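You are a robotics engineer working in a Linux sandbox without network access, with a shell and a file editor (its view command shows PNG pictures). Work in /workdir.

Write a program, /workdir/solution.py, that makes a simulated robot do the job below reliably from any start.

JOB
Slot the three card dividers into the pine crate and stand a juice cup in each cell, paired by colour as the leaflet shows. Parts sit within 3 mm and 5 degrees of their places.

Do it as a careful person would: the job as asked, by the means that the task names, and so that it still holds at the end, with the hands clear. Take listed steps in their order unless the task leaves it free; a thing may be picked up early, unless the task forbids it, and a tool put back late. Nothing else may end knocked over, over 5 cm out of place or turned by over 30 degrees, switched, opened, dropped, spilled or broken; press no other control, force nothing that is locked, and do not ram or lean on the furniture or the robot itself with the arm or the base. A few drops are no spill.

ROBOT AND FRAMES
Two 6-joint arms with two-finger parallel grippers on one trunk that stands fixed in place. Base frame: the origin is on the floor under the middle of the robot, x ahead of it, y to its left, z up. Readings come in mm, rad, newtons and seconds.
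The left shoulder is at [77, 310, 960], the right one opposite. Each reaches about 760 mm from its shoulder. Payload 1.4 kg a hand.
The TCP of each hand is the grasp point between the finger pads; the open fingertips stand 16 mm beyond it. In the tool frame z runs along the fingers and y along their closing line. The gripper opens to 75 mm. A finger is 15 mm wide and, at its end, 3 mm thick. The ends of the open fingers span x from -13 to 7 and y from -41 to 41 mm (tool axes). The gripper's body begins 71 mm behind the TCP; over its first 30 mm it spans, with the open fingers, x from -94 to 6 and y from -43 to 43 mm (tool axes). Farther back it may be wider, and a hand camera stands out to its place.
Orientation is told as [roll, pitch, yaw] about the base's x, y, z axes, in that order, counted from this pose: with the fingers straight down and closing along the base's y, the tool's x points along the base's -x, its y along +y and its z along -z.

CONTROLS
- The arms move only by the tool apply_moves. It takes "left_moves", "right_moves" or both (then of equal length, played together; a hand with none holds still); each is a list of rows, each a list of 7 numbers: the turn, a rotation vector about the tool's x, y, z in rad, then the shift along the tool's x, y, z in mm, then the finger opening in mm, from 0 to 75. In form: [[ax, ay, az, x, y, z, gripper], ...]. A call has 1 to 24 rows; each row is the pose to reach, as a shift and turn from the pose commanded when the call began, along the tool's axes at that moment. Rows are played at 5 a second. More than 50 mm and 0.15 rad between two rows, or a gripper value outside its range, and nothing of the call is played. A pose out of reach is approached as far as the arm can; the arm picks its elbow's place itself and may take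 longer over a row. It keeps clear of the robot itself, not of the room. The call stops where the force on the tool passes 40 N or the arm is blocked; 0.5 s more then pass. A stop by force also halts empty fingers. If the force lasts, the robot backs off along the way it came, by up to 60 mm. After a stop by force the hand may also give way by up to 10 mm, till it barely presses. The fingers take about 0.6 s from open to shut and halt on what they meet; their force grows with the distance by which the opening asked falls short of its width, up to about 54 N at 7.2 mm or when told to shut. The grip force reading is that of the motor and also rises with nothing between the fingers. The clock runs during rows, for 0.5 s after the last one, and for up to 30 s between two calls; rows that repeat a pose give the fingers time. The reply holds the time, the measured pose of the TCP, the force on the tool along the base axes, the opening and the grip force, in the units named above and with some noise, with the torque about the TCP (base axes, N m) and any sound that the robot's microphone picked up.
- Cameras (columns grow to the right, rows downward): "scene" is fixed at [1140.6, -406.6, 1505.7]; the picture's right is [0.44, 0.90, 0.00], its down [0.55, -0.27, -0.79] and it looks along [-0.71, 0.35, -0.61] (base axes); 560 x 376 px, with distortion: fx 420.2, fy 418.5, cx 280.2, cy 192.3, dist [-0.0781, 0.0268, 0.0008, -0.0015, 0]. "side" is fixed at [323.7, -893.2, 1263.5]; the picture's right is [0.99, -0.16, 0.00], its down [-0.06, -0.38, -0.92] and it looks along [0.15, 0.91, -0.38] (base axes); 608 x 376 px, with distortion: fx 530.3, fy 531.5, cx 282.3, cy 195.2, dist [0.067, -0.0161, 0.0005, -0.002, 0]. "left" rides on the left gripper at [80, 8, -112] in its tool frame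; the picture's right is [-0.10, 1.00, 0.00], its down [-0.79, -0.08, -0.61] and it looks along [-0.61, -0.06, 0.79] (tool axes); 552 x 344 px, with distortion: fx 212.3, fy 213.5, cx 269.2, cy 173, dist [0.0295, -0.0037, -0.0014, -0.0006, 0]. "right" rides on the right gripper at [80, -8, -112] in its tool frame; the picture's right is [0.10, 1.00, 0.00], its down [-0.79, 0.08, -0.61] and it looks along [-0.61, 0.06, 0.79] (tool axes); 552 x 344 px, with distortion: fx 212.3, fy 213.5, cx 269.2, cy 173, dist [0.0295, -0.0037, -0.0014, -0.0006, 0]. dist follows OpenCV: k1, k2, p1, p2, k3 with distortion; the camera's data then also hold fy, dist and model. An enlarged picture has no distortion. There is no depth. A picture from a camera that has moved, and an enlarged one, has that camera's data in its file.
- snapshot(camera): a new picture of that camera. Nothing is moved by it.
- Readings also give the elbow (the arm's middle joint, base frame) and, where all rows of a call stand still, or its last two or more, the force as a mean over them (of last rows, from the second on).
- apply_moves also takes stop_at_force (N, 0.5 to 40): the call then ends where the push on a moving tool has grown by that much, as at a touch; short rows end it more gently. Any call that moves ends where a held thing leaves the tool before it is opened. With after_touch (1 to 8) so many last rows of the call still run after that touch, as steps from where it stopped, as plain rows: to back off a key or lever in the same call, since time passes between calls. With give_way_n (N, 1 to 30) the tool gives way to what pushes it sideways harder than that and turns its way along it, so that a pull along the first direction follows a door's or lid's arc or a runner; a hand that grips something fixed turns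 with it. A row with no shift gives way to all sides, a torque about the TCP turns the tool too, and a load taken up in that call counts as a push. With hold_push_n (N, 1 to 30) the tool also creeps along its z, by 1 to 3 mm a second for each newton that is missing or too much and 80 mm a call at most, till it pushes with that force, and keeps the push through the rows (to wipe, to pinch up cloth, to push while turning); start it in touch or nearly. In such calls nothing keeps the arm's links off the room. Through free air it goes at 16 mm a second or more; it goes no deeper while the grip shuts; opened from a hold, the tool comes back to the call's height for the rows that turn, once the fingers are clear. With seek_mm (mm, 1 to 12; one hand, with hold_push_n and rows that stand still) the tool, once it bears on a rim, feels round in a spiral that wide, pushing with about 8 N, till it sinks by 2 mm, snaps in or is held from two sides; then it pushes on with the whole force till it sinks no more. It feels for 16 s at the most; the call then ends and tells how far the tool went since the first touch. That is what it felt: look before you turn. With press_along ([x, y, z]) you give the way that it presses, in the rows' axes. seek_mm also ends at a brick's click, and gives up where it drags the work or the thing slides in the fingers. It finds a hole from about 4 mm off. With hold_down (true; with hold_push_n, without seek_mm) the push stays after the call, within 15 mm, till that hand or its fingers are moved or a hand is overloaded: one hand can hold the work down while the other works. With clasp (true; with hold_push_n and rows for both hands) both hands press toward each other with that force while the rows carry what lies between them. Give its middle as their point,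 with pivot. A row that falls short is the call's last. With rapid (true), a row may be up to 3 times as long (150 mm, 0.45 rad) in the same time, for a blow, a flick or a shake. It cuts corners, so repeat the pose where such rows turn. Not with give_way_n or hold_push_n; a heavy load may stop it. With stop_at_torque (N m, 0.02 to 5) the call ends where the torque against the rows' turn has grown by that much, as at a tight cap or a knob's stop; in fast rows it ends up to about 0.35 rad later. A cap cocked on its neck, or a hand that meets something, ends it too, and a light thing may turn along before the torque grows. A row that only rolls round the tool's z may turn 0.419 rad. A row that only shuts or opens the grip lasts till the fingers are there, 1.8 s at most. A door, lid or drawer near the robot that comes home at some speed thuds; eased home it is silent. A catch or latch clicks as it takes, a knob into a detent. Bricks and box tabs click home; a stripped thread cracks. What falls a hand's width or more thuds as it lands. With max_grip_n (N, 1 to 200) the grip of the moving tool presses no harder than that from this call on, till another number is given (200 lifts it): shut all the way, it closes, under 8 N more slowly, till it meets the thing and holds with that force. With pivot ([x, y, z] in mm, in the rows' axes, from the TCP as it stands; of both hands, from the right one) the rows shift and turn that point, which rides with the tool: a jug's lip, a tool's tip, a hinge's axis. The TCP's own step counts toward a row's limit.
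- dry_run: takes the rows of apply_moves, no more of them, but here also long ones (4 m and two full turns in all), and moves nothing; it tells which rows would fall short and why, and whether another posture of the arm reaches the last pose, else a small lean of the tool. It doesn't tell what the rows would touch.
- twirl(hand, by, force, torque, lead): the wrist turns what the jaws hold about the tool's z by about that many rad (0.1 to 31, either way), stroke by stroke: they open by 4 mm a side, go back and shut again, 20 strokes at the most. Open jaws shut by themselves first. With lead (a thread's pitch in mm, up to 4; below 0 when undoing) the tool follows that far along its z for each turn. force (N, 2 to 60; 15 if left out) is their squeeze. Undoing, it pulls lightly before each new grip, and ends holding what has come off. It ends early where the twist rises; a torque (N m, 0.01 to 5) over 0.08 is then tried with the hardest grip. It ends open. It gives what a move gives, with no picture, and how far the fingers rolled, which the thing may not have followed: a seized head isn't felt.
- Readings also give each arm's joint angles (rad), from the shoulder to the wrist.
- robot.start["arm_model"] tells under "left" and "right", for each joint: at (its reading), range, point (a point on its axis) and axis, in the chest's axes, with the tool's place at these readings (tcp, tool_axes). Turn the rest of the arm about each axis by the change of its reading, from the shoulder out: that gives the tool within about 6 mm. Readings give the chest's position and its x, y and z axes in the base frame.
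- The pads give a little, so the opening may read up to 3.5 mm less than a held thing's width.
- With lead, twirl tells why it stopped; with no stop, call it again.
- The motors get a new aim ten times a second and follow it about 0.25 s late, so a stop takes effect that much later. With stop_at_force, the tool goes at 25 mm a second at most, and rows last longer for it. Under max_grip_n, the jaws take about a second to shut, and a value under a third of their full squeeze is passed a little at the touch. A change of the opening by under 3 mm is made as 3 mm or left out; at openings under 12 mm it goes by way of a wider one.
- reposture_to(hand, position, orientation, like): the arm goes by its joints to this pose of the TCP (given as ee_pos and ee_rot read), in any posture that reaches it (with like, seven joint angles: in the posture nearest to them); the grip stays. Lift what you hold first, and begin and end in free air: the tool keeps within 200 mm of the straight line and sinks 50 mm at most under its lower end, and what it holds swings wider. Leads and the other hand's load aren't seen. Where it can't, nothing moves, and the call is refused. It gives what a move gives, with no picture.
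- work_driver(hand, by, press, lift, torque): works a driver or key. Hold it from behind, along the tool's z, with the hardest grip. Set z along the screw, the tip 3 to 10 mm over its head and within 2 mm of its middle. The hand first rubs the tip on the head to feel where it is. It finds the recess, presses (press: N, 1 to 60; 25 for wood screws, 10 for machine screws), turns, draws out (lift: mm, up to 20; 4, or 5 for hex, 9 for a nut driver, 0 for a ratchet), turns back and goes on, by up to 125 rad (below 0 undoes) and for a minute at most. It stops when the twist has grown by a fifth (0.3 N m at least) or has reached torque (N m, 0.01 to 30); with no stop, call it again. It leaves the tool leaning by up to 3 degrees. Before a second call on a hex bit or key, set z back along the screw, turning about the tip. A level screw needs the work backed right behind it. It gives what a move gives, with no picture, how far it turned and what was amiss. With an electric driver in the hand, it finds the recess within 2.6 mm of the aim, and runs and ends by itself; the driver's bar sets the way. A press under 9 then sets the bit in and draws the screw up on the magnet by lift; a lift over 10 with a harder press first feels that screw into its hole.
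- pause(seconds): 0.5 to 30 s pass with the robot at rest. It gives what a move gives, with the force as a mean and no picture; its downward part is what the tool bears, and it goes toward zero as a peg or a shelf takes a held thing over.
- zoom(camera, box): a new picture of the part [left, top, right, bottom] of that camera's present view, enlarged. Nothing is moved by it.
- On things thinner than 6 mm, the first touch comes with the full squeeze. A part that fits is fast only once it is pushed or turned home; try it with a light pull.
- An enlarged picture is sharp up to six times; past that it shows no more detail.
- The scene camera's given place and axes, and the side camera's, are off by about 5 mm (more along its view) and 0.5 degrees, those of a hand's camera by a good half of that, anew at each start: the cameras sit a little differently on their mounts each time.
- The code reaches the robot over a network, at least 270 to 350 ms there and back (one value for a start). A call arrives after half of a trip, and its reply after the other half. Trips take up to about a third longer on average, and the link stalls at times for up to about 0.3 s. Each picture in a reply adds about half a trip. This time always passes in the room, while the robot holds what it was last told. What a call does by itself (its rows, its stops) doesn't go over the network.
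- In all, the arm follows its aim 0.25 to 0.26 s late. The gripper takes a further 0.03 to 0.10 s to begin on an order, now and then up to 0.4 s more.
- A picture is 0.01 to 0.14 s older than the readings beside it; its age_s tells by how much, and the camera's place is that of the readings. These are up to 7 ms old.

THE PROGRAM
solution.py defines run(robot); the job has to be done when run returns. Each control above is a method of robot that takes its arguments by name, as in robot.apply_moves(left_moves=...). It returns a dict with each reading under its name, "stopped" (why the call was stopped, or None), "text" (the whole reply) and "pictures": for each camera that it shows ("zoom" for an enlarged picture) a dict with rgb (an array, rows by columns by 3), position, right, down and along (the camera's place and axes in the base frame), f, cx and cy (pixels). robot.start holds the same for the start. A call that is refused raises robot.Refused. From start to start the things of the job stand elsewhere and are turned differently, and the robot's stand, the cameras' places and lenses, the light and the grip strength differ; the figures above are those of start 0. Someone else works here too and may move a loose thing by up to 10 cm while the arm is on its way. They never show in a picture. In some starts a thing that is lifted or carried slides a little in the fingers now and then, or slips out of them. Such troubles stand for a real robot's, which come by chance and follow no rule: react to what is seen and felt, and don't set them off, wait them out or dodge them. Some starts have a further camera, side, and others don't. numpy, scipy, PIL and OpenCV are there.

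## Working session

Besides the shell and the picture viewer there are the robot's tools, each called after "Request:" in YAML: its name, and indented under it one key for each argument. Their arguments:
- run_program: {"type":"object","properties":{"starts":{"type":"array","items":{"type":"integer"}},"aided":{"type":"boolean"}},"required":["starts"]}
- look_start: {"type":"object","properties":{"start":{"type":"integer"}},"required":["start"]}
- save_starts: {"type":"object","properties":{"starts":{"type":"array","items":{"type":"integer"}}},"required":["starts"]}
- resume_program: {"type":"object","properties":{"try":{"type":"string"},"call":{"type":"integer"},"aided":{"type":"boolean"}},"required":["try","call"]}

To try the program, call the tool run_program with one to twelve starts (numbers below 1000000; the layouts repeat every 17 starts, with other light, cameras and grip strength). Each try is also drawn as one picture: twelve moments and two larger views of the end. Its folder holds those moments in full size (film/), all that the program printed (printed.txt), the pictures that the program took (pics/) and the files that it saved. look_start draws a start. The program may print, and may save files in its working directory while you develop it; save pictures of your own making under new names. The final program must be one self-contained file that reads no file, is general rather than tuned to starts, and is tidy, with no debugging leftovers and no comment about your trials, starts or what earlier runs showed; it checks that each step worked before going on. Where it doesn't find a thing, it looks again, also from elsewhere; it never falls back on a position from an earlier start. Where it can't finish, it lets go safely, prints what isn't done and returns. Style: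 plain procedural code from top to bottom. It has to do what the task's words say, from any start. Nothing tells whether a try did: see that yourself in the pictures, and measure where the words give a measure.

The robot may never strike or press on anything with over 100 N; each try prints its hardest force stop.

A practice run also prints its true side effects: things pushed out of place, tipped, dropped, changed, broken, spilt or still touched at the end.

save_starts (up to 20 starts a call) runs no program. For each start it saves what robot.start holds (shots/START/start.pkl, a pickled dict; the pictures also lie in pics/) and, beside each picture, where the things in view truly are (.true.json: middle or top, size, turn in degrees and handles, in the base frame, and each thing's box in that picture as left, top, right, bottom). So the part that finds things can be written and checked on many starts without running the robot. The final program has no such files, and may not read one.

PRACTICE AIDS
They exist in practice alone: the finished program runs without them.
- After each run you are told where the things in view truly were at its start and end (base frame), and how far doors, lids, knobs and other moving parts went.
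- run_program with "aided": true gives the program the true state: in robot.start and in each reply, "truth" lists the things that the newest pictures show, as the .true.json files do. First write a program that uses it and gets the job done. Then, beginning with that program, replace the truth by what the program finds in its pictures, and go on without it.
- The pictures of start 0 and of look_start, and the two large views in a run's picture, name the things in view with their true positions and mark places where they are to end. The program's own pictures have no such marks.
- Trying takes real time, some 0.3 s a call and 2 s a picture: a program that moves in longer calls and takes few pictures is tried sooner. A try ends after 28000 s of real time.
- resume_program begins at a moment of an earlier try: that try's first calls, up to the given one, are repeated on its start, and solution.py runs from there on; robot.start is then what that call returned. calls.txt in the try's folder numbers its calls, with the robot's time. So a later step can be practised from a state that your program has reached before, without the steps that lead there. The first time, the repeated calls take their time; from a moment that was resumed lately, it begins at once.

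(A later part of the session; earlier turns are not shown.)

```bash
cd /workdir && ls && wc -l dev/p*.py dev/dbg.py && cat dev/p1_geom.py dev/p2_vis.py
```

```text
build.sh
dev
mont.py
pics
runs
shots
show_starts.py
solution.py
start0
sumlog.py
v
  234 dev/p1_geom.py
  247 dev/p2_vis.py
  197 dev/p3_arm.py
  134 dev/p4_find.py
  125 dev/p5_look.py
  133 dev/p6_work.py
  419 dev/p7_set.py
   27 dev/p8_run.py
   63 dev/dbg.py
 1579 total
import cv2
import numpy as np
from scipy.ndimage import gaussian_filter1d
from scipy.spatial import ConvexHull
from scipy.spatial.transform import Rotation

RANDOM = np.random.default_rng(1)
UP = np.array([0.0, 0.0, 1.0])
TABLE_Z = 740.0


# ---------------------------------------------------------------- poses (4 x 4, mm)

def turn(vector):
    return Rotation.from_rotvec(np.asarray(vector, float)).as_matrix()


def turn_of(matrix):
    return Rotation.from_matrix(matrix[:3, :3]).as_rotvec()


def pose(position=(0, 0, 0), rotation=np.eye(3)):
    result = np.eye(4)
    result[:3, :3] = rotation
    result[:3, 3] = position
    return result


def shift(x=0.0, y=0.0, z=0.0):
    return pose((x, y, z))


def spin(degrees):
    return pose(rotation=turn(UP * np.radians(degrees)))


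def on_table(x, y, yaw):
    return shift(x, y, TABLE_Z) @ spin(yaw)


def inverse(frame):
    return pose(-frame[:3, :3].T @ frame[:3, 3], frame[:3, :3].T)


def carry(frame, points):
    return np.asarray(points, float) @ frame[:3, :3].T + frame[:3, 3]


def yaw_of(frame):
    return np.degrees(np.arctan2(frame[1, 0], frame[0, 0]))


def lean_of(frame):
    return np.degrees(np.arccos(np.clip(frame[2, 2], -1, 1)))


def wrapped(degrees):
    return (degrees + 180) % 360 - 180


def levelled(frame):
    return on_table(frame[0, 3], frame[1, 3], yaw_of(frame))


def nudged(frame, twist):
    return frame @ pose(twist[3:], turn(twist[:3]))


def twist_between(first, second):
    step = inverse(first) @ second
    return np.r_[turn_of(step), step[:3, 3]]


def about(pivot, covariance):
    """The covariance of a body's twist, given that of a frame (the pivot) fixed in the body."""
    adjoint = np.zeros((6, 6))
    adjoint[:3, :3] = adjoint[3:, 3:] = pivot[:3, :3]
    adjoint[3:, :3] = np.cross(pivot[:3, 3], pivot[:3, :3].T).T
    return adjoint @ covariance @ adjoint.T


def doubt(degrees, millimetres, pivot=np.eye(4)):
    return about(pivot, np.diag(np.r_[np.radians(np.ones(3) * degrees), np.ones(3) * millimetres] ** 2))


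def tool_pose(position, yaw=0.0, tilt=0.0):
    """Fingers down, heading along yaw (away from the camera), their tips swung ahead by tilt."""
    return pose(position) @ spin(yaw) @ pose(rotation=turn((0, np.radians(180 - tilt), 0)))


def uprighting(axis):
    """The least turn that brings this axis upright."""
    hinge = np.cross(axis, UP)
    return turn(hinge * np.arctan2(np.linalg.norm(hinge), axis[2]) / max(np.linalg.norm(hinge), 1e-9))


# ---------------------------------------------------------------- shapes of the things

def solid(points):
    return np.unique(np.round(ConvexHull(np.asarray(points, float)).equations, 5), axis=0)


def corners(xs, ys, zs):
    return np.array([(x, y, z) for x in xs for y in ys for z in zs], float)


def ring(points):
    points = np.asarray(points, float)
    return list(zip(points, np.roll(points, -1, axis=0)))


def rectangle(x, y, z):
    return ring([(x, y, z), (-x, y, z), (-x, -y, z), (x, -y, z)])


def circle(radius, z, count=32):
    angles = np.arange(count) * 2 * np.pi / count
    return np.stack([radius * np.cos(angles), radius * np.sin(angles), np.full(count, z)], 1)


def dotted(lines, spacing=8.0):
    dots = [np.linspace(a, b, int(np.linalg.norm(b - a) / spacing) + 1, endpoint=False) for a, b in lines]
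    return np.concatenate([np.zeros((0, 3)), *dots])


def shape(lines, solids, **more):
    """Edges that show in pictures, dots along them, and convex solids that hide what is behind."""
    lines = np.array(lines, float).reshape(-1, 2, 3)
    return dict(lines=lines, dots=dotted(lines), solids=list(solids), **more)


def screen(body):
    """The body as a mere hindrance to the view."""
    return shape([], body["solids"])


def joined(*placed):
    """One rigid shape made of (shape, pose) pairs."""
    lines = [carry(frame, part["lines"]) for part, frame in placed]
    solids = [planes @ inverse(frame) for part, frame in placed for planes in part["solids"]]
    return shape(np.concatenate(lines), solids)


CRATE_X, CRATE_Y, CRATE_TOP, WALL, FLOOR = 109.0, 74.5, 52.0, 7.0, 6.0
PITCH = 69.0
LABEL_X, LABEL_FOOT = 60.0, 13.0
BOARD_X, BOARD_Y, BOARD_TOP = 105.0, 85.0, 6.0
CARD_HEIGHT, LONG_HALF, SHORT_HALF = 62.0, 101.0, 66.5
CUP_RADIUS, CUP_HEIGHT, CUP_MOUTH = 25.6, 88.0, 23.05
CUP_PROFILE = np.array([(23.65, 3.1), (24.25, 15.0), (25.0, 30.0), (26.0, 50.0), (25.85, 70.0), (CUP_RADIUS, CUP_HEIGHT)])


def crate_shape():
    """Origin under the crate's middle, x along it, the label on the -y side."""
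    inner_x, inner_y = CRATE_X - WALL, CRATE_Y - WALL
    lines = rectangle(CRATE_X, CRATE_Y, CRATE_TOP) + rectangle(inner_x, inner_y, CRATE_TOP)
    lines += rectangle(inner_x, inner_y, FLOOR) + rectangle(CRATE_X, CRATE_Y, 0)
    lines.append(((-LABEL_X, -CRATE_Y, LABEL_FOOT), (LABEL_X, -CRATE_Y, LABEL_FOOT)))
    solids = [solid(corners((-CRATE_X, CRATE_X), (-CRATE_Y, CRATE_Y), (0, FLOOR)))]
    for s in (-1, 1):
        solids.append(solid(corners((s * inner_x, s * CRATE_X), (-CRATE_Y, CRATE_Y), (0, CRATE_TOP))))
        solids.append(solid(corners((-CRATE_X, CRATE_X), (s * inner_y, s * CRATE_Y), (0, CRATE_TOP))))
        fold = (s * LABEL_X, -CRATE_Y, CRATE_TOP)
        lines += [(fold, (s * LABEL_X, -inner_y, CRATE_TOP)), (fold, (s * LABEL_X, -CRATE_Y, LABEL_FOOT))]
        for y in (-CRATE_Y, CRATE_Y):
            lines.append(((s * CRATE_X, y, 0), (s * CRATE_X, y, CRATE_TOP)))
    ribs = []
    for s in (-1, 1):
        side = [(2.0 * s, FLOOR), (2.0 * s, 45.3), (4.45 * s, 50.5), (7.2 * s, 50.5), (7.2 * s, FLOOR)]
        face, back = ([(u, depth, z) for u, z in side] for depth in (5.0, 0.0))
        ribs.append((shape(ring(face) + [(face[2], back[2]), (face[3], back[3]), (back[2], back[3])],
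                           [solid(face + back)]), np.eye(4)))
    groove = joined(*ribs)
    places = [shift(s * inner_x) @ spin(90 * s) for s in (-1, 1)]
    places += [shift(s * PITCH / 2, t * inner_y) @ spin(90 + 90 * t) for s in (-1, 1) for t in (-1, 1)]
    return joined((shape(lines, solids), np.eye(4)), *[(groove, place) for place in places])


def card_shape(half, slots, slots_up):
    """Origin in the middle of the foot edge, x along the card."""
    bevel, gap, mouth, throat, depth = 2.5, 2.1, 4.6, 4.5, 31.0
    edge = [(-half, bevel), (-half + bevel, 0)]
    for x in slots:
        edge += [(x - mouth, 0), (x - gap, throat), (x - gap, depth),
                 (x + gap, depth), (x + gap, throat), (x + mouth, 0)]
    edge += [(half - bevel, 0), (half, bevel), (half, CARD_HEIGHT - bevel), (half - bevel, CARD_HEIGHT),
             (-half + bevel, CARD_HEIGHT), (-half, CARD_HEIGHT - bevel)]
    if slots_up:
        edge = [(x, CARD_HEIGHT - z) for x, z in edge]
    front, back = ([(x, y, z) for x, z in edge] for y in (-1.5, 1.5))
    limits = [-half] + [x + s * gap for x in slots for s in (-1, 1)] + [half]
    spine = (0, CARD_HEIGHT - depth) if slots_up else (depth, CARD_HEIGHT)
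    solids = [solid([p for p in front + back if low <= p[0] <= high])
              for low, high in zip(limits[::2], limits[1::2])]
    solids.append(solid(corners((-half + bevel, half - bevel), (-1.5, 1.5), spine)))
    return shape(ring(front) + ring(back) + list(zip(front, back)), solids, half=half)


def cup_shape():
    """Origin in the middle of the foot. The edges that show depend on the eye: see lines_seen."""
    lines = ring(circle(CUP_RADIUS, CUP_HEIGHT)) + ring(circle(CUP_PROFILE[0, 0], 0))
    return shape(lines, [solid(np.concatenate([circle(r, z, 16) for r, z in CUP_PROFILE[[0, 3, 5]]]))], round=True)


def board_shape():
    """The dividers' board with its holders. Origin under its middle, x along the cards."""
    lines = rectangle(BOARD_X, BOARD_Y, BOARD_TOP)
    parts = [(shape(lines, [solid(corners((-BOARD_X, BOARD_X), (-BOARD_Y, BOARD_Y), (0, BOARD_TOP)))]), np.eye(4))]
    holder = shape(rectangle(8, 3, 22), [solid(corners((-8, 8), (-3, 3), (BOARD_TOP, 22)))])
    return joined(*parts, *[(holder, shift(x, y + s)) for x in (-50.5, 50.5) for y in (-60, 0, 60) for s in (-5, 5)])


def gripper_hulls(opening):
    """Generous hulls of the two fingers and the gripper's body, in the tool frame."""
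    hulls = [corners((-97, 6), (-46, 46), (-130, -65))]
    for s in (-1, 1):
        inner = s * max(opening / 2 - 2, 0.3)
        hulls.append(np.r_[corners((-14, 8), (inner, inner + 7 * s), (17,)),
                           corners((-75, 6), (inner, inner + 29 * s), (-64,))])
    return hulls


def hand_solids(opening):
    """The whole hand, with its wrist, its camera and the camera's bracket."""
    wrist = corners((-85, 5), (-42, 42), (-260, -130))
    camera = np.r_[corners((62, 104), (-30, 30), (-140, -94)), corners((0,), (-22, 22), (-135, -95))]
    return [solid(hull) for hull in gripper_hulls(opening) + [wrist, camera]]


CRATE = crate_shape()
LONG_CARD = card_shape(LONG_HALF, (-PITCH / 2, PITCH / 2), True)
SHORT_CARD = card_shape(SHORT_HALF, (0.0,), False)
CUP = cup_shape()
BOARD = board_shape()


# ---------------------------------------------------------------- pictures

def make_view(picture):
    """An undistorted picture with its camera; 'free' marks the pixels that show the room."""
    focal = np.array([picture["f"], picture.get("fy", picture["f"])], float)
    centre = np.array([picture["cx"], picture["cy"]], float) - 0.5
    rgb = np.ascontiguousarray(picture["rgb"])
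    free = np.ones(rgb.shape[:2], np.uint8)
    if picture.get("dist") is not None:
        lens = np.array([[focal[0], 0, centre[0]], [0, focal[1], centre[1]], [0, 0, 1]])
        grid = cv2.initUndistortRectifyMap(lens, np.array(picture["dist"], float), None, lens,
                                           rgb.shape[1::-1], cv2.CV_32FC1)
        rgb = cv2.remap(rgb, *grid, cv2.INTER_CUBIC, borderMode=cv2.BORDER_REPLICATE)
        free = cv2.remap(free, *grid, cv2.INTER_NEAREST)
    free = cv2.erode(free, np.ones((7, 7), np.uint8), borderValue=0)
    axes = Rotation.from_matrix(np.array([picture["right"], picture["down"], picture["along"]]).T)
    return dict(rgb=rgb, focal=focal, centre=centre, pose=pose(picture["position"], axes.as_matrix()),
                log=cv2.GaussianBlur(np.log(rgb.astype(np.float32) + 20), (0, 0), 0.7),
                inside=free > 0, free=free > 0, own=[])


def pixels(view, in_camera):
    return in_camera[..., :2] / np.maximum(in_camera[..., 2:], 1.0) * view["focal"] + view["centre"]


def pixels_of(view, points):
    return pixels(view, carry(inverse(view["pose"]), points))


def look_up(image, spots, layer=None):
    column = np.clip(np.rint(spots[..., 0]), 0, image.shape[-1] - 1).astype(int)
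    row = np.clip(np.rint(spots[..., 1]), 0, image.shape[-2] - 1).astype(int)
    return image[row, column] if layer is None else image[layer, row, column]


def block_out(view, hulls):
    """Notes things that ride with the camera; the hulls are given in the view's frame."""
    covered = np.zeros(view["free"].shape, np.uint8)
    for hull in hulls:
        in_camera = carry(inverse(view["pose"]), hull)
        view["own"].append(solid(in_camera))
        spots = np.clip(pixels(view, in_camera), -20000, 20000).astype(np.int32)
        cv2.fillConvexPoly(covered, cv2.convexHull(spots), 1)
    view["free"] = view["free"] & (covered == 0)


def hidden(points, solids, slack=0.25):
    """Which points (camera frame) lie behind one of the convex solids (camera frame)."""
    planes = np.concatenate(solids)
    starts = np.cumsum([0] + [len(s) for s in solids[:-1]])
    rate = planes[:, :3] @ points.T
    crossing = -(planes[:, 3:] + slack) / np.where(np.abs(rate) < 1e-9, 1e-9, rate)
    enters = np.maximum.reduceat(np.where(rate < 0, crossing, 0), starts)
    leaves = np.minimum.reduceat(np.where(rate >= 0, crossing, 1), starts)
    return (enters < leaves).any(0)


def lines_seen(body, eye):
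    """The body's edges. A cup shows its mouth, its far lip, its near foot and two flanks."""
    if not body.get("round"):
        return body["lines"]
    radius, height = CUP_PROFILE.T
    away = max(np.hypot(eye[0], eye[1]), 1.0)
    angle = np.arccos(np.clip((radius + np.gradient(radius, height) * (eye[2] - height)) / away, -1, 1))
    curves = [circle(CUP_MOUTH, CUP_HEIGHT)[np.arange(33) % 32], circle(CUP_RADIUS, CUP_HEIGHT)[8:25],
              circle(radius[0], height[0])[np.arange(-7, 8)]]
    curves += [np.stack([radius * np.cos(angle), s * radius * np.sin(angle), height], 1) for s in (-1, 1)]
    lines = np.concatenate([np.stack([curve[:-1], curve[1:]], 1) for curve in curves])
    return carry(spin(np.degrees(np.arctan2(eye[1], eye[0]))), lines)


def outline(view, body, frame, others=(), spacing=10.0):
    """Points along the body's edges that the view shows, with each one's stretch of edge."""
    to_camera = inverse(view["pose"]) @ frame
    lines = lines_seen(body, inverse(to_camera)[:3, 3])
    ends = pixels(view, carry(to_camera, lines))
    counts = np.clip(np.linalg.norm(ends[:, 1] - ends[:, 0], axis=1) / spacing + 0.7, 0, 80).astype(int)
    line = np.repeat(np.arange(len(lines)), counts)
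    index = np.arange(len(line)) - np.repeat(np.cumsum(counts) - counts, counts)
    stretch = (lines[line, 1] - lines[line, 0]) / counts[line, None]
    points = lines[line, 0] + stretch * (index[:, None] + 0.5)
    in_camera = carry(to_camera, points)
    keep = (in_camera[:, 2] > 20) & look_up(view["inside"], pixels(view, in_camera))
    solids = list(view["own"])
    for other, place in [(body, frame), *others]:
        from_camera = inverse(place) @ view["pose"]
        solids += [planes @ from_camera for planes in other["solids"]]
    keep[keep] = ~hidden(in_camera[keep], solids)
    return points[keep], stretch[keep]


def edge_geometry(view, frame, points, stretch):
    """Pixel, stretch in pixels, normal, and the normal motion per unit of the body's twist."""
    to_camera = inverse(view["pose"]) @ frame
    in_camera = carry(to_camera, points)
    spots = pixels(view, in_camera)
    along = pixels(view, carry(to_camera, points + stretch / 2)) \
        - pixels(view, carry(to_camera, points - stretch / 2))
    normal = along[:, ::-1] * (1, -1) / np.maximum(np.linalg.norm(along, axis=1, keepdims=True), 1e-6)
    scaled = normal * view["focal"] / in_camera[:, 2:]
    slope = np.c_[scaled, -(scaled * in_camera[:, :2]).sum(1) / in_camera[:, 2]] @ to_camera[:3, :3]
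    return spots, along, normal, np.c_[np.cross(points, slope), slope]


def crispness(fine, broad):
    """How far a colour gradient stands out from its smooth surroundings, from 0 to 1."""
    size = np.sqrt((fine * fine).sum(-1)) + 1e-6
    excess = np.maximum(size - 0.8 * np.maximum((broad * fine).sum(-1), 0) / size, 0)
    return excess / (excess + 0.03), excess


def nearest_edges(view, spots, along, normal, reach):
    """Distance along each normal to the likeliest edge, and that edge's strength."""
    steps = np.arange(-np.ceil(reach) - 6, np.ceil(reach) + 6.1, 0.5)
    grid = spots[:, None, None] + normal[:, None, None] * steps[None, :, None, None] \
        + along[:, None, None] * np.linspace(-0.36, 0.36, 5)[None, None, :, None]
    grid = grid.astype(np.float32).reshape(len(spots), -1, 2)
    profile = cv2.remap(view["log"], grid[..., 0], grid[..., 1], cv2.INTER_LINEAR,
                        borderMode=cv2.BORDER_REPLICATE).reshape(len(spots), len(steps), 5, 3).mean(2)
    fine = gaussian_filter1d(profile, 1.0, axis=1, order=1) * 2
    strength, size = crispness(fine, gaussian_filter1d(fine, 6.0, axis=1))
    peak = (size >= np.roll(size, 1, 1)) & (size > np.roll(size, -1, 1)) & (np.abs(steps) <= reach + 0.5)
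    merit = peak * strength * np.exp(-0.5 * (steps / (0.7 * reach)) ** 2)
    best = np.clip(merit.argmax(1), 1, len(steps) - 2)
    rows = np.arange(len(spots))
    before, at, after = (size[rows, best + k] for k in (-1, 0, 1))
    fraction = np.clip((before - after) / np.minimum(2 * (before - 2 * at + after), -1e-9), -0.5, 0.5)
    return steps[best] + fraction / 2, strength[rows, best] * peak[rows, best]


def refine(views, body, frame, expected, spread, others=(), reaches=(3.0, 2.0, 1.5, 1.0)):
    """Lays the body's edges on the pictures' edges. Gives the pose, its covariance,
    the match from 0 to 1 and the number of edge points in view."""
    stiffness = np.linalg.inv(spread)
    finest = min(view["focal"][0] for view in views)
    for reach in reaches:
        found = []
        for view in views:
            points, stretch = outline(view, body, frame, others)
            if len(points):
                spots, along, normal, slopes = edge_geometry(view, frame, points, stretch)
                scale = reach * (view["focal"][0] / finest) ** 0.7
                offset, strength = nearest_edges(view, spots, along, normal, scale)
                found.append(np.c_[slopes, offset, strength, np.full(len(points), scale)])
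        if not found:
            return dict(pose=expected, spread=spread, match=0.0, count=0)
        found = np.concatenate(found)
        slopes, (offset, strength, scale) = found[:, :6], found[:, 6:].T
        pull = stiffness @ twist_between(frame, expected)
        twist = np.zeros(6)
        for _ in range(5):
            weight = strength ** 2 / (1 + ((offset - slopes @ twist) / (0.45 * scale)) ** 2) ** 2
            twist = np.linalg.solve(slopes.T * weight @ slopes + stiffness, slopes.T * weight @ offset + pull)
        frame = nudged(frame, twist)
    match = np.mean(strength * np.exp(-0.5 * ((offset - slopes @ twist) / 0.8) ** 2))
    return dict(pose=frame, spread=np.linalg.inv(slopes.T * weight @ slopes + stiffness),
                match=match, count=len(found))


DIRECTIONS = 12


def edge_maps(view, blur):
    """For each edge direction, how near a crisp edge lies to each pixel, less what is usual there."""
    if "edges" not in view:
        across_x = cv2.Sobel(view["log"], cv2.CV_32F, 1, 0, ksize=1) / 2
        across_y = cv2.Sobel(view["log"], cv2.CV_32F, 0, 1, ksize=1) / 2
        x, y = np.meshgrid(np.arange(-5, 6), np.arange(-5, 6))
        view["edges"] = {0: []}
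        for angle in np.arange(DIRECTIONS) * np.pi / DIRECTIONS:
            c, s = float(np.cos(angle)), float(np.sin(angle))
            kernel = np.exp(-0.5 * ((c * x + s * y) / 0.5) ** 2 - 0.5 * ((c * y - s * x) / 2.8) ** 2)
            fine = cv2.filter2D(c * across_x + s * across_y, -1, (kernel / kernel.sum()).astype(np.float32))
            view["edges"][0].append(crispness(fine, cv2.GaussianBlur(fine, (0, 0), 2.5))[0] * view["free"])
    if blur not in view["edges"]:
        free = view["free"].astype(np.float32)
        share = cv2.blur(free, (31, 31)) + 1e-3
        layers = [cv2.GaussianBlur(layer, (0, 0), blur) for layer in view["edges"][0]]
        view["edges"][blur] = np.array([(layer - cv2.blur(layer, (31, 31)) / share) * free for layer in layers]) \
            * max(1.0, blur) ** 0.7
    return view["edges"][blur]


def spots_under(view, frame, twists, points):
    """Pixels of the body's points for each of many twists of its pose."""
    to_camera = inverse(view["pose"]) @ frame
    turns = (to_camera[:3, :3] @ turn(twists[:, :3])).astype(np.float32)
    places = carry(to_camera, twists[:, 3:]).astype(np.float32)
    return pixels(view, points.astype(np.float32) @ turns.transpose(0, 2, 1) + places[:, None])


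def locate(views, body, expected, spread, others=(), patches=()):
    """Searches round the expected pose, from broad to fine, and refines the best candidates.
    Patches are (points, map, weight): parts of the body that should lie where a map of the first view is high."""
    samples, slopes = [], np.zeros((0, 6))
    for view in views:
        points, stretch = outline(view, body, expected, others, 8.0)
        chosen = RANDOM.permutation(len(points))[:260 // len(views)]
        if len(chosen):
            _, _, normal, slope = edge_geometry(view, expected, points[chosen], stretch[chosen])
            layer = np.rint(np.arctan2(normal[:, 1], normal[:, 0]) / np.pi * DIRECTIONS).astype(int) % DIRECTIONS
            samples.append((view, points[chosen], layer))
            slopes = np.r_[slopes, slope]
    if len(slopes) < 12:
        return dict(pose=expected, spread=spread, match=0.0, count=0, colour=0.0)
    stiffness, motion = np.linalg.inv(spread), slopes.T @ slopes / len(slopes)

    def colour(twists):
        total = np.zeros(len(twists))
        for patch, values, weight in patches:
            total += weight * look_up(values, spots_under(views[0], expected, twists, patch)).mean(1)
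        return total

    def colour_and_prior(twists):
        return colour(twists) - 0.003 * ((twists @ stiffness) * twists).sum(1)

    def merit(twists, blur):
        edges = sum(look_up(edge_maps(view, blur), spots_under(view, expected, twists, points), layer).sum(1)
                    for view, points, layer in samples)
        return edges / len(slopes) + colour_and_prior(twists)

    def scatter(covariance, count):
        return RANDOM.standard_normal((count, 6)) @ np.linalg.cholesky(covariance).T

    wide = np.sqrt(np.trace(motion @ spread)) > 6
    twists = np.r_[np.zeros((1, 6)), scatter(spread * 1.4, 8000 if wide else 1500)]
    values = merit(twists, 3.0 if wide else 1.6)
    stages = ((160, 3.0, 3.0), (120, 2.2, 1.6), (80, 1.5, 1.6)) if wide else ()
    for keep, step, blur in stages + ((50, 1.2, 1.6), (40, 0.9, 0.8), (24, 0.6, 0.8)):
        twists = twists[np.argsort(-values)[:keep]]
        for _ in range(2):
            steps = scatter(np.linalg.inv(motion * 4 / step ** 2 + stiffness * 4), keep * 20).reshape(keep, 20, 6)
            steps[:, 0] = 0
            brood = twists[:, None] + steps
            values = merit(brood.reshape(-1, 6), blur).reshape(keep, 20)
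            twists, values = brood[np.arange(keep), values.argmax(1)], values.max(1)
    distinct = []
    for twist in twists[np.argsort(-values)]:
        if len(distinct) < 4 and all((twist - t) @ motion @ (twist - t) > 1.5 ** 2 for t in distinct):
            distinct.append(twist)
    results = [refine(views, body, nudged(expected, twist), expected, spread, others, (2.5, 1.8, 1.3, 1.0))
               for twist in distinct]
    twists = np.array([twist_between(expected, fit["pose"]) for fit in results])
    best = int(np.argmax(colour_and_prior(twists) + [fit["match"] for fit in results]))
    return dict(results[best], colour=colour(twists)[best])
```

```bash
cd /workdir && cat dev/p3_arm.py dev/p4_find.py
```

```text
# ---------------------------------------------------------------- arms

FINGERS_DOWN = np.diag([-1.0, 1.0, -1.0])
CLEAR_Z = 885.0


def reading(reply, name):
    rotation = Rotation.from_euler("xyz", reply[name + "_ee_rot"]).as_matrix()
    return pose(reply[name + "_ee_pos"], rotation @ FINGERS_DOWN)


def make_arm(robot, name):
    """read: the pose that the motors tell. slant and lift: what the pictures add to it.
    load: what is held, with its pose in the tool frame as 'grip'."""
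    read = reading(robot.start, name)
    camera = make_view(robot.start["pictures"].get(name) or robot.snapshot(camera=name)["pictures"][name])
    side = 1 if name == "left" else -1
    return dict(robot=robot, name=name, side=side, base=np.array([60.0, 300.0 * side, 960.0]), read=read,
                slant=np.eye(3), lift=0.0, jaws=75.0, opening=robot.start[name + "_opening"], push=0.0, load=None,
                camera=camera, mount=inverse(read) @ camera["pose"])


def bearing_of(arm, frame):
    away = frame[:3, 3] - arm["base"]
    return np.degrees(np.arctan2(away[1], away[0]))


def slant_at(arm, frame):
    outward = spin(bearing_of(arm, frame))[:3, :3]
    return outward @ arm["slant"] @ outward.T


def tool_of(arm):
    read = arm["read"]
    return pose(read[:3, 3] + UP * arm["lift"], slant_at(arm, read) @ read[:3, :3])


def as_read(arm, tool):
    return pose(tool[:3, 3] - UP * arm["lift"], slant_at(arm, tool).T @ tool[:3, :3])


def level_by(arm, view, frame, height):
    """Corrects the arm's readings and the view by a thing known to stand level at this height.
    Gives the thing's corrected pose."""
    before, read = tool_of(arm), arm["read"]
    raw = read @ inverse(before) @ frame
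    upright, outward = uprighting(raw[:3, 2]), spin(bearing_of(arm, read))[:3, :3]
    arm["slant"] = outward.T @ upright @ outward
    arm["lift"] = height - read[2, 3] - (upright @ (raw[:3, 3] - read[:3, 3]))[2]
    change = tool_of(arm) @ inverse(before)
    view["pose"] = change @ view["pose"]
    return change @ frame


def reach_left(arm, tool):
    """How far, in about mm, this pose lies within the arm's reach and its joints' ranges."""
    tool = as_read(arm, tool)
    wrist = carry(tool, (-44.0, 0.0, -166.3)) - arm["base"]
    outward = np.r_[wrist[:2], 0] / np.hypot(*wrist[:2])
    sideways = np.array([-outward[1], outward[0], 0.0])
    swing = tool[:3, 2] @ sideways
    link = (tool[:3, 2] - swing * sideways) / np.sqrt(max(1 - swing ** 2, 1e-6))
    joint = wrist - 74.0 * link
    out, up = joint @ outward - 20.0, joint[2]
    span = np.hypot(out, up)
    forearm = np.arctan2(out, up) + np.arccos(np.clip((span ** 2 + 252.2 ** 2 - 264.0 ** 2) / (504.4 * span), -1, 1))
    pitch = np.arctan2(link @ outward, link[2]) % (2 * np.pi) - forearm - 0.24
    roll = np.arccos(np.clip(-tool[:3, 0] @ np.cross(link, sideways), -1, 1))
    return min(504.0 - span, out - 110.0, 300 * (1.46 - abs(pitch)), 300 * (1.94 - roll), 300 * (0.9 - abs(swing)))


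def within_reach(arm, tool):
    """The pose, drawn toward the shoulder as far as the arm needs."""
    inward = spin(bearing_of(arm, tool))[:3, 0] * -6.0
    for _ in range(25):
        nearer = pose(inward) @ tool
        if reach_left(arm, tool) >= 0 or reach_left(arm, nearer) < reach_left(arm, tool) + 1:
            break
        tool = nearer
    return tool


def play(arm, aims, rest, **options):
    """Runs through these poses, counted from where the arm now rests. Tells whether nothing stopped it."""
    name, start, aims = arm["name"], arm["read"], list(aims) + [aims[-1]] * rest
    for first in range(0, len(aims), 24):
        part = aims[first:first + 24]
        rows = [[*map(float, twist_between(start, aim)), float(arm["jaws"])] for aim in part]
        reply = arm["robot"].apply_moves(**{name + "_moves": rows}, **options)
        arm["read"], arm["opening"] = reading(reply, name), reply[name + "_opening"]
        arm["push"], start = reply[name + "_wrist_force"][2], part[-1]
        if reply["stopped"]:
            return False
    return True


def eased(start, end, stride):
    """A straight line with a slow beginning and a slow end."""
    twist = twist_between(start, end)
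    count = int(np.ceil(1.5 * max(np.linalg.norm(twist[3:]) / stride, np.linalg.norm(twist[:3]) / 0.12, 0.1)))
    shares = (np.arange(count) + 1) / count
    return [nudged(start, twist * share * share * (3 - 2 * share)) for share in shares]


def move(arm, *goals, stride=36.0, rest=2):
    """Takes the tool through these poses along straight lines."""
    aims = [arm["read"]]
    for goal in goals:
        aims += eased(aims[-1], as_read(arm, goal), stride)
    return play(arm, aims[1:], rest)


def home_in(arm, goal, tolerance=1.0):
    """Small steps through free air, till the tool rests at the goal in spite of the joints' friction."""
    for _ in range(9):
        miss = twist_between(tool_of(arm), goal)
        size = np.linalg.norm(miss * (100, 100, 100, 1, 1, 1))
        if size < tolerance:
            break
        if not move(arm, nudged(tool_of(arm), miss * (1.0 if size > 5 else 0.6)), stride=12.0, rest=1):
            return False
    return True


def sink(arm, goal, stride=5.0):
    """Straight down to the goal in steps, steering back to the line. Where something bars the way,
    it takes the push off again and fails."""
    lag, pushes = 0.0, []
    for _ in range(int(np.ceil(max(tool_of(arm)[2, 3] - goal[2, 3] - 1, 0) / stride))):
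        start = tool_of(arm)
        height = start[2, 3] - goal[2, 3]
        drop = min(stride, height)
        steered = nudged(start, 0.6 * twist_between(start, shift(z=height) @ goal))
        if not move(arm, shift(z=-drop) @ steered, stride=6.0, rest=1):
            return False
        lag = 0.8 * lag + tool_of(arm)[2, 3] - start[2, 3] + drop
        pushes.append(arm["push"])
        if lag > 7 or pushes[-1] > np.median(pushes[:3]) + 10:
            move(arm, shift(z=max(lag, 3.0)) @ tool_of(arm), stride=6.0)
            return False
    return True


def heading_of(tool):
    return wrapped(np.degrees(np.arctan2(tool[1, 1], tool[0, 1])) - 90)


def go(arm, goal, clear=CLEAR_Z):
    """Up to the clear height, over to the goal and down. The wrist turns the way that it can."""
    start = tool_of(arm)
    up, over = (within_reach(arm, shift(z=max(clear - end[2, 3], 0)) @ end) for end in (start, goal))
    stops = [up] if start[2, 3] < clear - 8 else []
    swing = heading_of(over) - heading_of(up)
    if abs(swing) > 120:
        middle = pose((up[:3, 3] + over[:3, 3]) / 2) @ spin(swing / 2) @ pose(rotation=up[:3, :3])
        stops.append(within_reach(arm, middle))
    return move(arm, *stops, over) and move(arm, goal, stride=24.0)


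def set_jaws(arm, opening, **options):
    arm["jaws"] = opening
    return play(arm, [arm["read"]], 2, **options)


def own_hulls(arm):
    return [carry(tool_of(arm), hull) for hull in gripper_hulls(arm["opening"])]


def zoom_box(arm, points, margin):
    """The part of the hand camera's picture that shows these points, with a margin in pixels."""
    camera = dict(arm["camera"], pose=tool_of(arm) @ arm["mount"], own=[])
    block_out(camera, own_hulls(arm))
    size = np.array(camera["rgb"].shape[1::-1], float)
    spots = pixels_of(camera, points)
    spots = spots[look_up(camera["free"], spots)]
    if len(spots) < 3:
        return None
    low, high = spots.min(0) - margin, spots.max(0) + margin
    half = size * np.clip(np.max((high - low) / size), 0.2, 0.8) / 2
    middle = np.clip((low + high) / 2, half, size - half)
    return [int(v) for v in np.r_[middle - half, middle + half]]


def take_view(arm, points=None, margin=8.0):
    """A picture from the hand, enlarged round the points if there are any."""
    robot, name = arm["robot"], arm["name"]
    box = None if points is None else zoom_box(arm, points, margin)
    if box is None:
        view = make_view(robot.snapshot(camera=name)["pictures"][name])
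    else:
        view = make_view(robot.zoom(camera=name, box=box)["pictures"]["zoom"])
    arm["read"] = view["pose"] @ inverse(arm["mount"])
    view["pose"] = tool_of(arm) @ arm["mount"]
    block_out(view, own_hulls(arm))
    return view


# ---------------------------------------------------------------- finding things anywhere on the table

COLOURS = ("teal", "yellow", "orange")
GOOD_MATCH, FAIR_MATCH = 0.52, 0.40


def ramp(values, low, high):
    return np.clip((values - low) / (high - low), 0, 1)


def colour_maps(view):
    """How well each pixel fits each colour, with the light's cast taken from the table's wood."""
    if "colours" not in view:
        smooth = cv2.GaussianBlur(view["rgb"].astype(np.float32) / 255, (0, 0), 0.7)
        hue, saturation, value = cv2.split(cv2.cvtColor(smooth, cv2.COLOR_RGB2HSV))
        wood = view["free"] & (hue > 22) & (hue < 52) & (saturation > 0.25) & (saturation < 0.68) & (value > 0.4)
        wood[wood.shape[0] * 2 // 3:] = False
        light = 0.8
        if wood.mean() > 0.03:
            typical = np.median(smooth[wood], axis=0)
            cast = (np.array([1.0, 0.79, 0.48]) * typical[0] / typical) ** (1.0, 0.8, 0.4)
            smooth, light = smooth * cast.astype(np.float32), typical[0]
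            hue, saturation, value = cv2.split(cv2.cvtColor(smooth, cv2.COLOR_RGB2HSV))
        hue = wrapped(hue - 60) + 60
        vivid = ramp(saturation, 0.5, 0.68) * ramp(value, 0.06, 0.12)
        maps = dict(red=ramp(hue, -25, -15) * ramp(hue, 26, 16) * ramp(saturation, 0.4, 0.55),
                    orange=ramp(hue, 6, 11) * ramp(hue, 29, 24) * vivid,
                    yellow=ramp(hue, 39, 43) * ramp(hue, 68, 60) * vivid,
                    teal=ramp(hue, 85, 120) * ramp(hue, 215, 200) * ramp(saturation, 0.15, 0.35),
                    grey=ramp(saturation, 0.55, 0.38),
                    dark=ramp(saturation, 0.66, 0.5) * ramp(value / light, 0.8, 0.62))
        view["colours"] = {name: (values * view["free"]).astype(np.float32) for name, values in maps.items()}
        view["colours"]["bright"] = (ramp(value / light, 0.55, 0.75) * view["free"]).astype(np.float32)
    return view["colours"]


def crate_patches(view):
    red = colour_maps(view)["red"]
    across = np.linspace(-54, 54, 9)
    label = np.r_[corners(across, (-CRATE_Y,), (19, 46)), corners(across, (-CRATE_Y + 3.5,), (CRATE_TOP,))]
    beside = np.r_[corners((-85, -70, 70, 85), (-CRATE_Y,), (30, 48)), corners(across, (-50,), (CRATE_TOP,)),
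                   corners(across, (-CRATE_Y - 10,), (0,))]
    return [(label, red, 0.3), (beside, red, -0.3)]


def rack_patches(view):
    maps = colour_maps(view)
    inside = np.r_[corners(np.linspace(-97, 97, 9), (-78, -68), (BOARD_TOP,)),
                   corners((-97, -82, 82, 97), np.linspace(-50, 20, 5), (BOARD_TOP,))]
    outside = np.r_[corners(np.linspace(-97, 97, 7), (-101,), (0,)),
                    corners((-118, 118), np.linspace(-80, 30, 5), (0,))]
    return [(inside, maps["dark"], 0.3), (outside, maps["dark"], -0.2), (outside, maps["bright"], 0.1)]


def cup_patches(view, colour=None, bearing=0.0):
    """For a cup that the camera sees at this bearing, counted from the cup's x axis."""
    maps = colour_maps(view)
    paint = maps[colour] if colour else np.max([maps[name] for name in COLOURS], axis=0)
    near = [point for z in (70, 77, 84) for point in circle(CUP_RADIUS, z, 18) if point[0] < -5]
    mouth = np.r_[circle(17, CUP_HEIGHT, 10), circle(8, CUP_HEIGHT, 5)]
    return [(carry(spin(bearing), near), paint, 0.2), (circle(CUP_RADIUS - 1.3, CUP_HEIGHT, 20), paint, 0.1),
            (mouth, maps["grey"], 0.15), (mouth, paint, -0.15)]


def patches_of(view, thing, frame):
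    if "colour" not in thing:
        return thing["patches"](view)
    eye = carry(inverse(frame), view["pose"][:3, 3])
    return cup_patches(view, thing["colour"], np.degrees(np.arctan2(-eye[1], -eye[0])))


def scan(view, patches, places, height, count, apart):
    """The places (x, y, yaw) at which the patches fit the picture best."""
    twists = np.zeros((len(places), 6))
    twists[:, 2], twists[:, 3:5] = np.radians(places[:, 2]), places[:, :2]
    merit = np.zeros(len(places))
    for first in range(0, len(places), 20000):
        part = slice(first, first + 20000)
        for points, values, weight in patches:
            spots = spots_under(view, shift(z=height), twists[part], points)
            merit[part] += weight * look_up(values, spots).mean(1)
    best = []
    while len(best) < count and merit.max() > 0.1:
        x, y, yaw = places[merit.argmax()]
        best.append(shift(x, y, height) @ spin(yaw))
        merit[np.hypot(places[:, 0] - x, places[:, 1] - y) < apart] = 0
    return best


def table_grid(step, yaws):
    return corners(np.arange(170, 800, step), np.arange(-700, 760, step), yaws)


def sighting_doubt(view, frame, point, yaw):
    """The doubt in a pose when only the direction to one point of the thing is well known."""
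    ray = np.asarray(point) - carry(inverse(frame), view["pose"][:3, 3])
    away = np.linalg.norm(ray)
    along_ray = pose(point, uprighting(ray / away).T)
    return doubt((3, 3, yaw), 0.1, pose(point)) + doubt(0.1, (4, 4, 0.05 * away), along_ray)


def stands_level(view, frame, height):
    """Whether a fitted pose can be that of a thing on the table, given how far the readings may be off."""
    away = np.linalg.norm(frame[:3, 3] - view["pose"][:3, 3])
    return lean_of(frame) < 11 and abs(frame[2, 3] - height) < 18 + 0.11 * away


def spot_flat_thing(view, thing, body):
    """The best fit of the crate or the dividers' board anywhere in the picture, or None."""
    patches = thing["patches"](view)
    fits = [locate([view], body, frame, sighting_doubt(view, frame, thing["mark"], 6), (), patches)
            for frame in scan(view, patches, table_grid(8.0, np.arange(-162, -17, 8)), TABLE_Z, 3, 60)]
    fits = [fit for fit in fits if stands_level(view, fit["pose"], TABLE_Z) and fit["count"] > 25]
    return max(fits, key=lambda fit: fit["match"] + fit["colour"], default=None)


def spot_cups(view):
    """The upright cups in the picture."""
    places, height = table_grid(4.0, (0,)), TABLE_Z + BOARD_TOP
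    places[:, 2] = np.degrees(np.arctan2(places[:, 1] - view["pose"][1, 3], places[:, 0] - view["pose"][0, 3]))
    cups = []
    for frame in scan(view, cup_patches(view), places, height, 12, 42):
        near = pixels_of(view, carry(frame, cup_patches(view)[0][0]))
        colour = max(COLOURS, key=lambda name: look_up(colour_maps(view)[name], near).mean())
        fit = locate([view], CUP, frame, sighting_doubt(view, frame, (0, 0, CUP_HEIGHT), 0.1),
                     [(CUP, cup["pose"]) for cup in cups], cup_patches(view, colour))
        rim = carry(fit["pose"], (0, 0, CUP_HEIGHT))
        if fit["match"] > FAIR_MATCH and fit["colour"] > 0.2 and stands_level(view, fit["pose"], height) \
                and all(np.linalg.norm(cup["pose"][:2, 3] - rim[:2]) > 40 for cup in cups):
            cups.append(dict(name=colour + " cup", colour=colour, body=CUP, pose=shift(rim[0], rim[1], height),
                             merit=fit["match"] + 3 * fit["colour"], seen={}))
    return sorted(cups, key=lambda cup: -cup["merit"])
```

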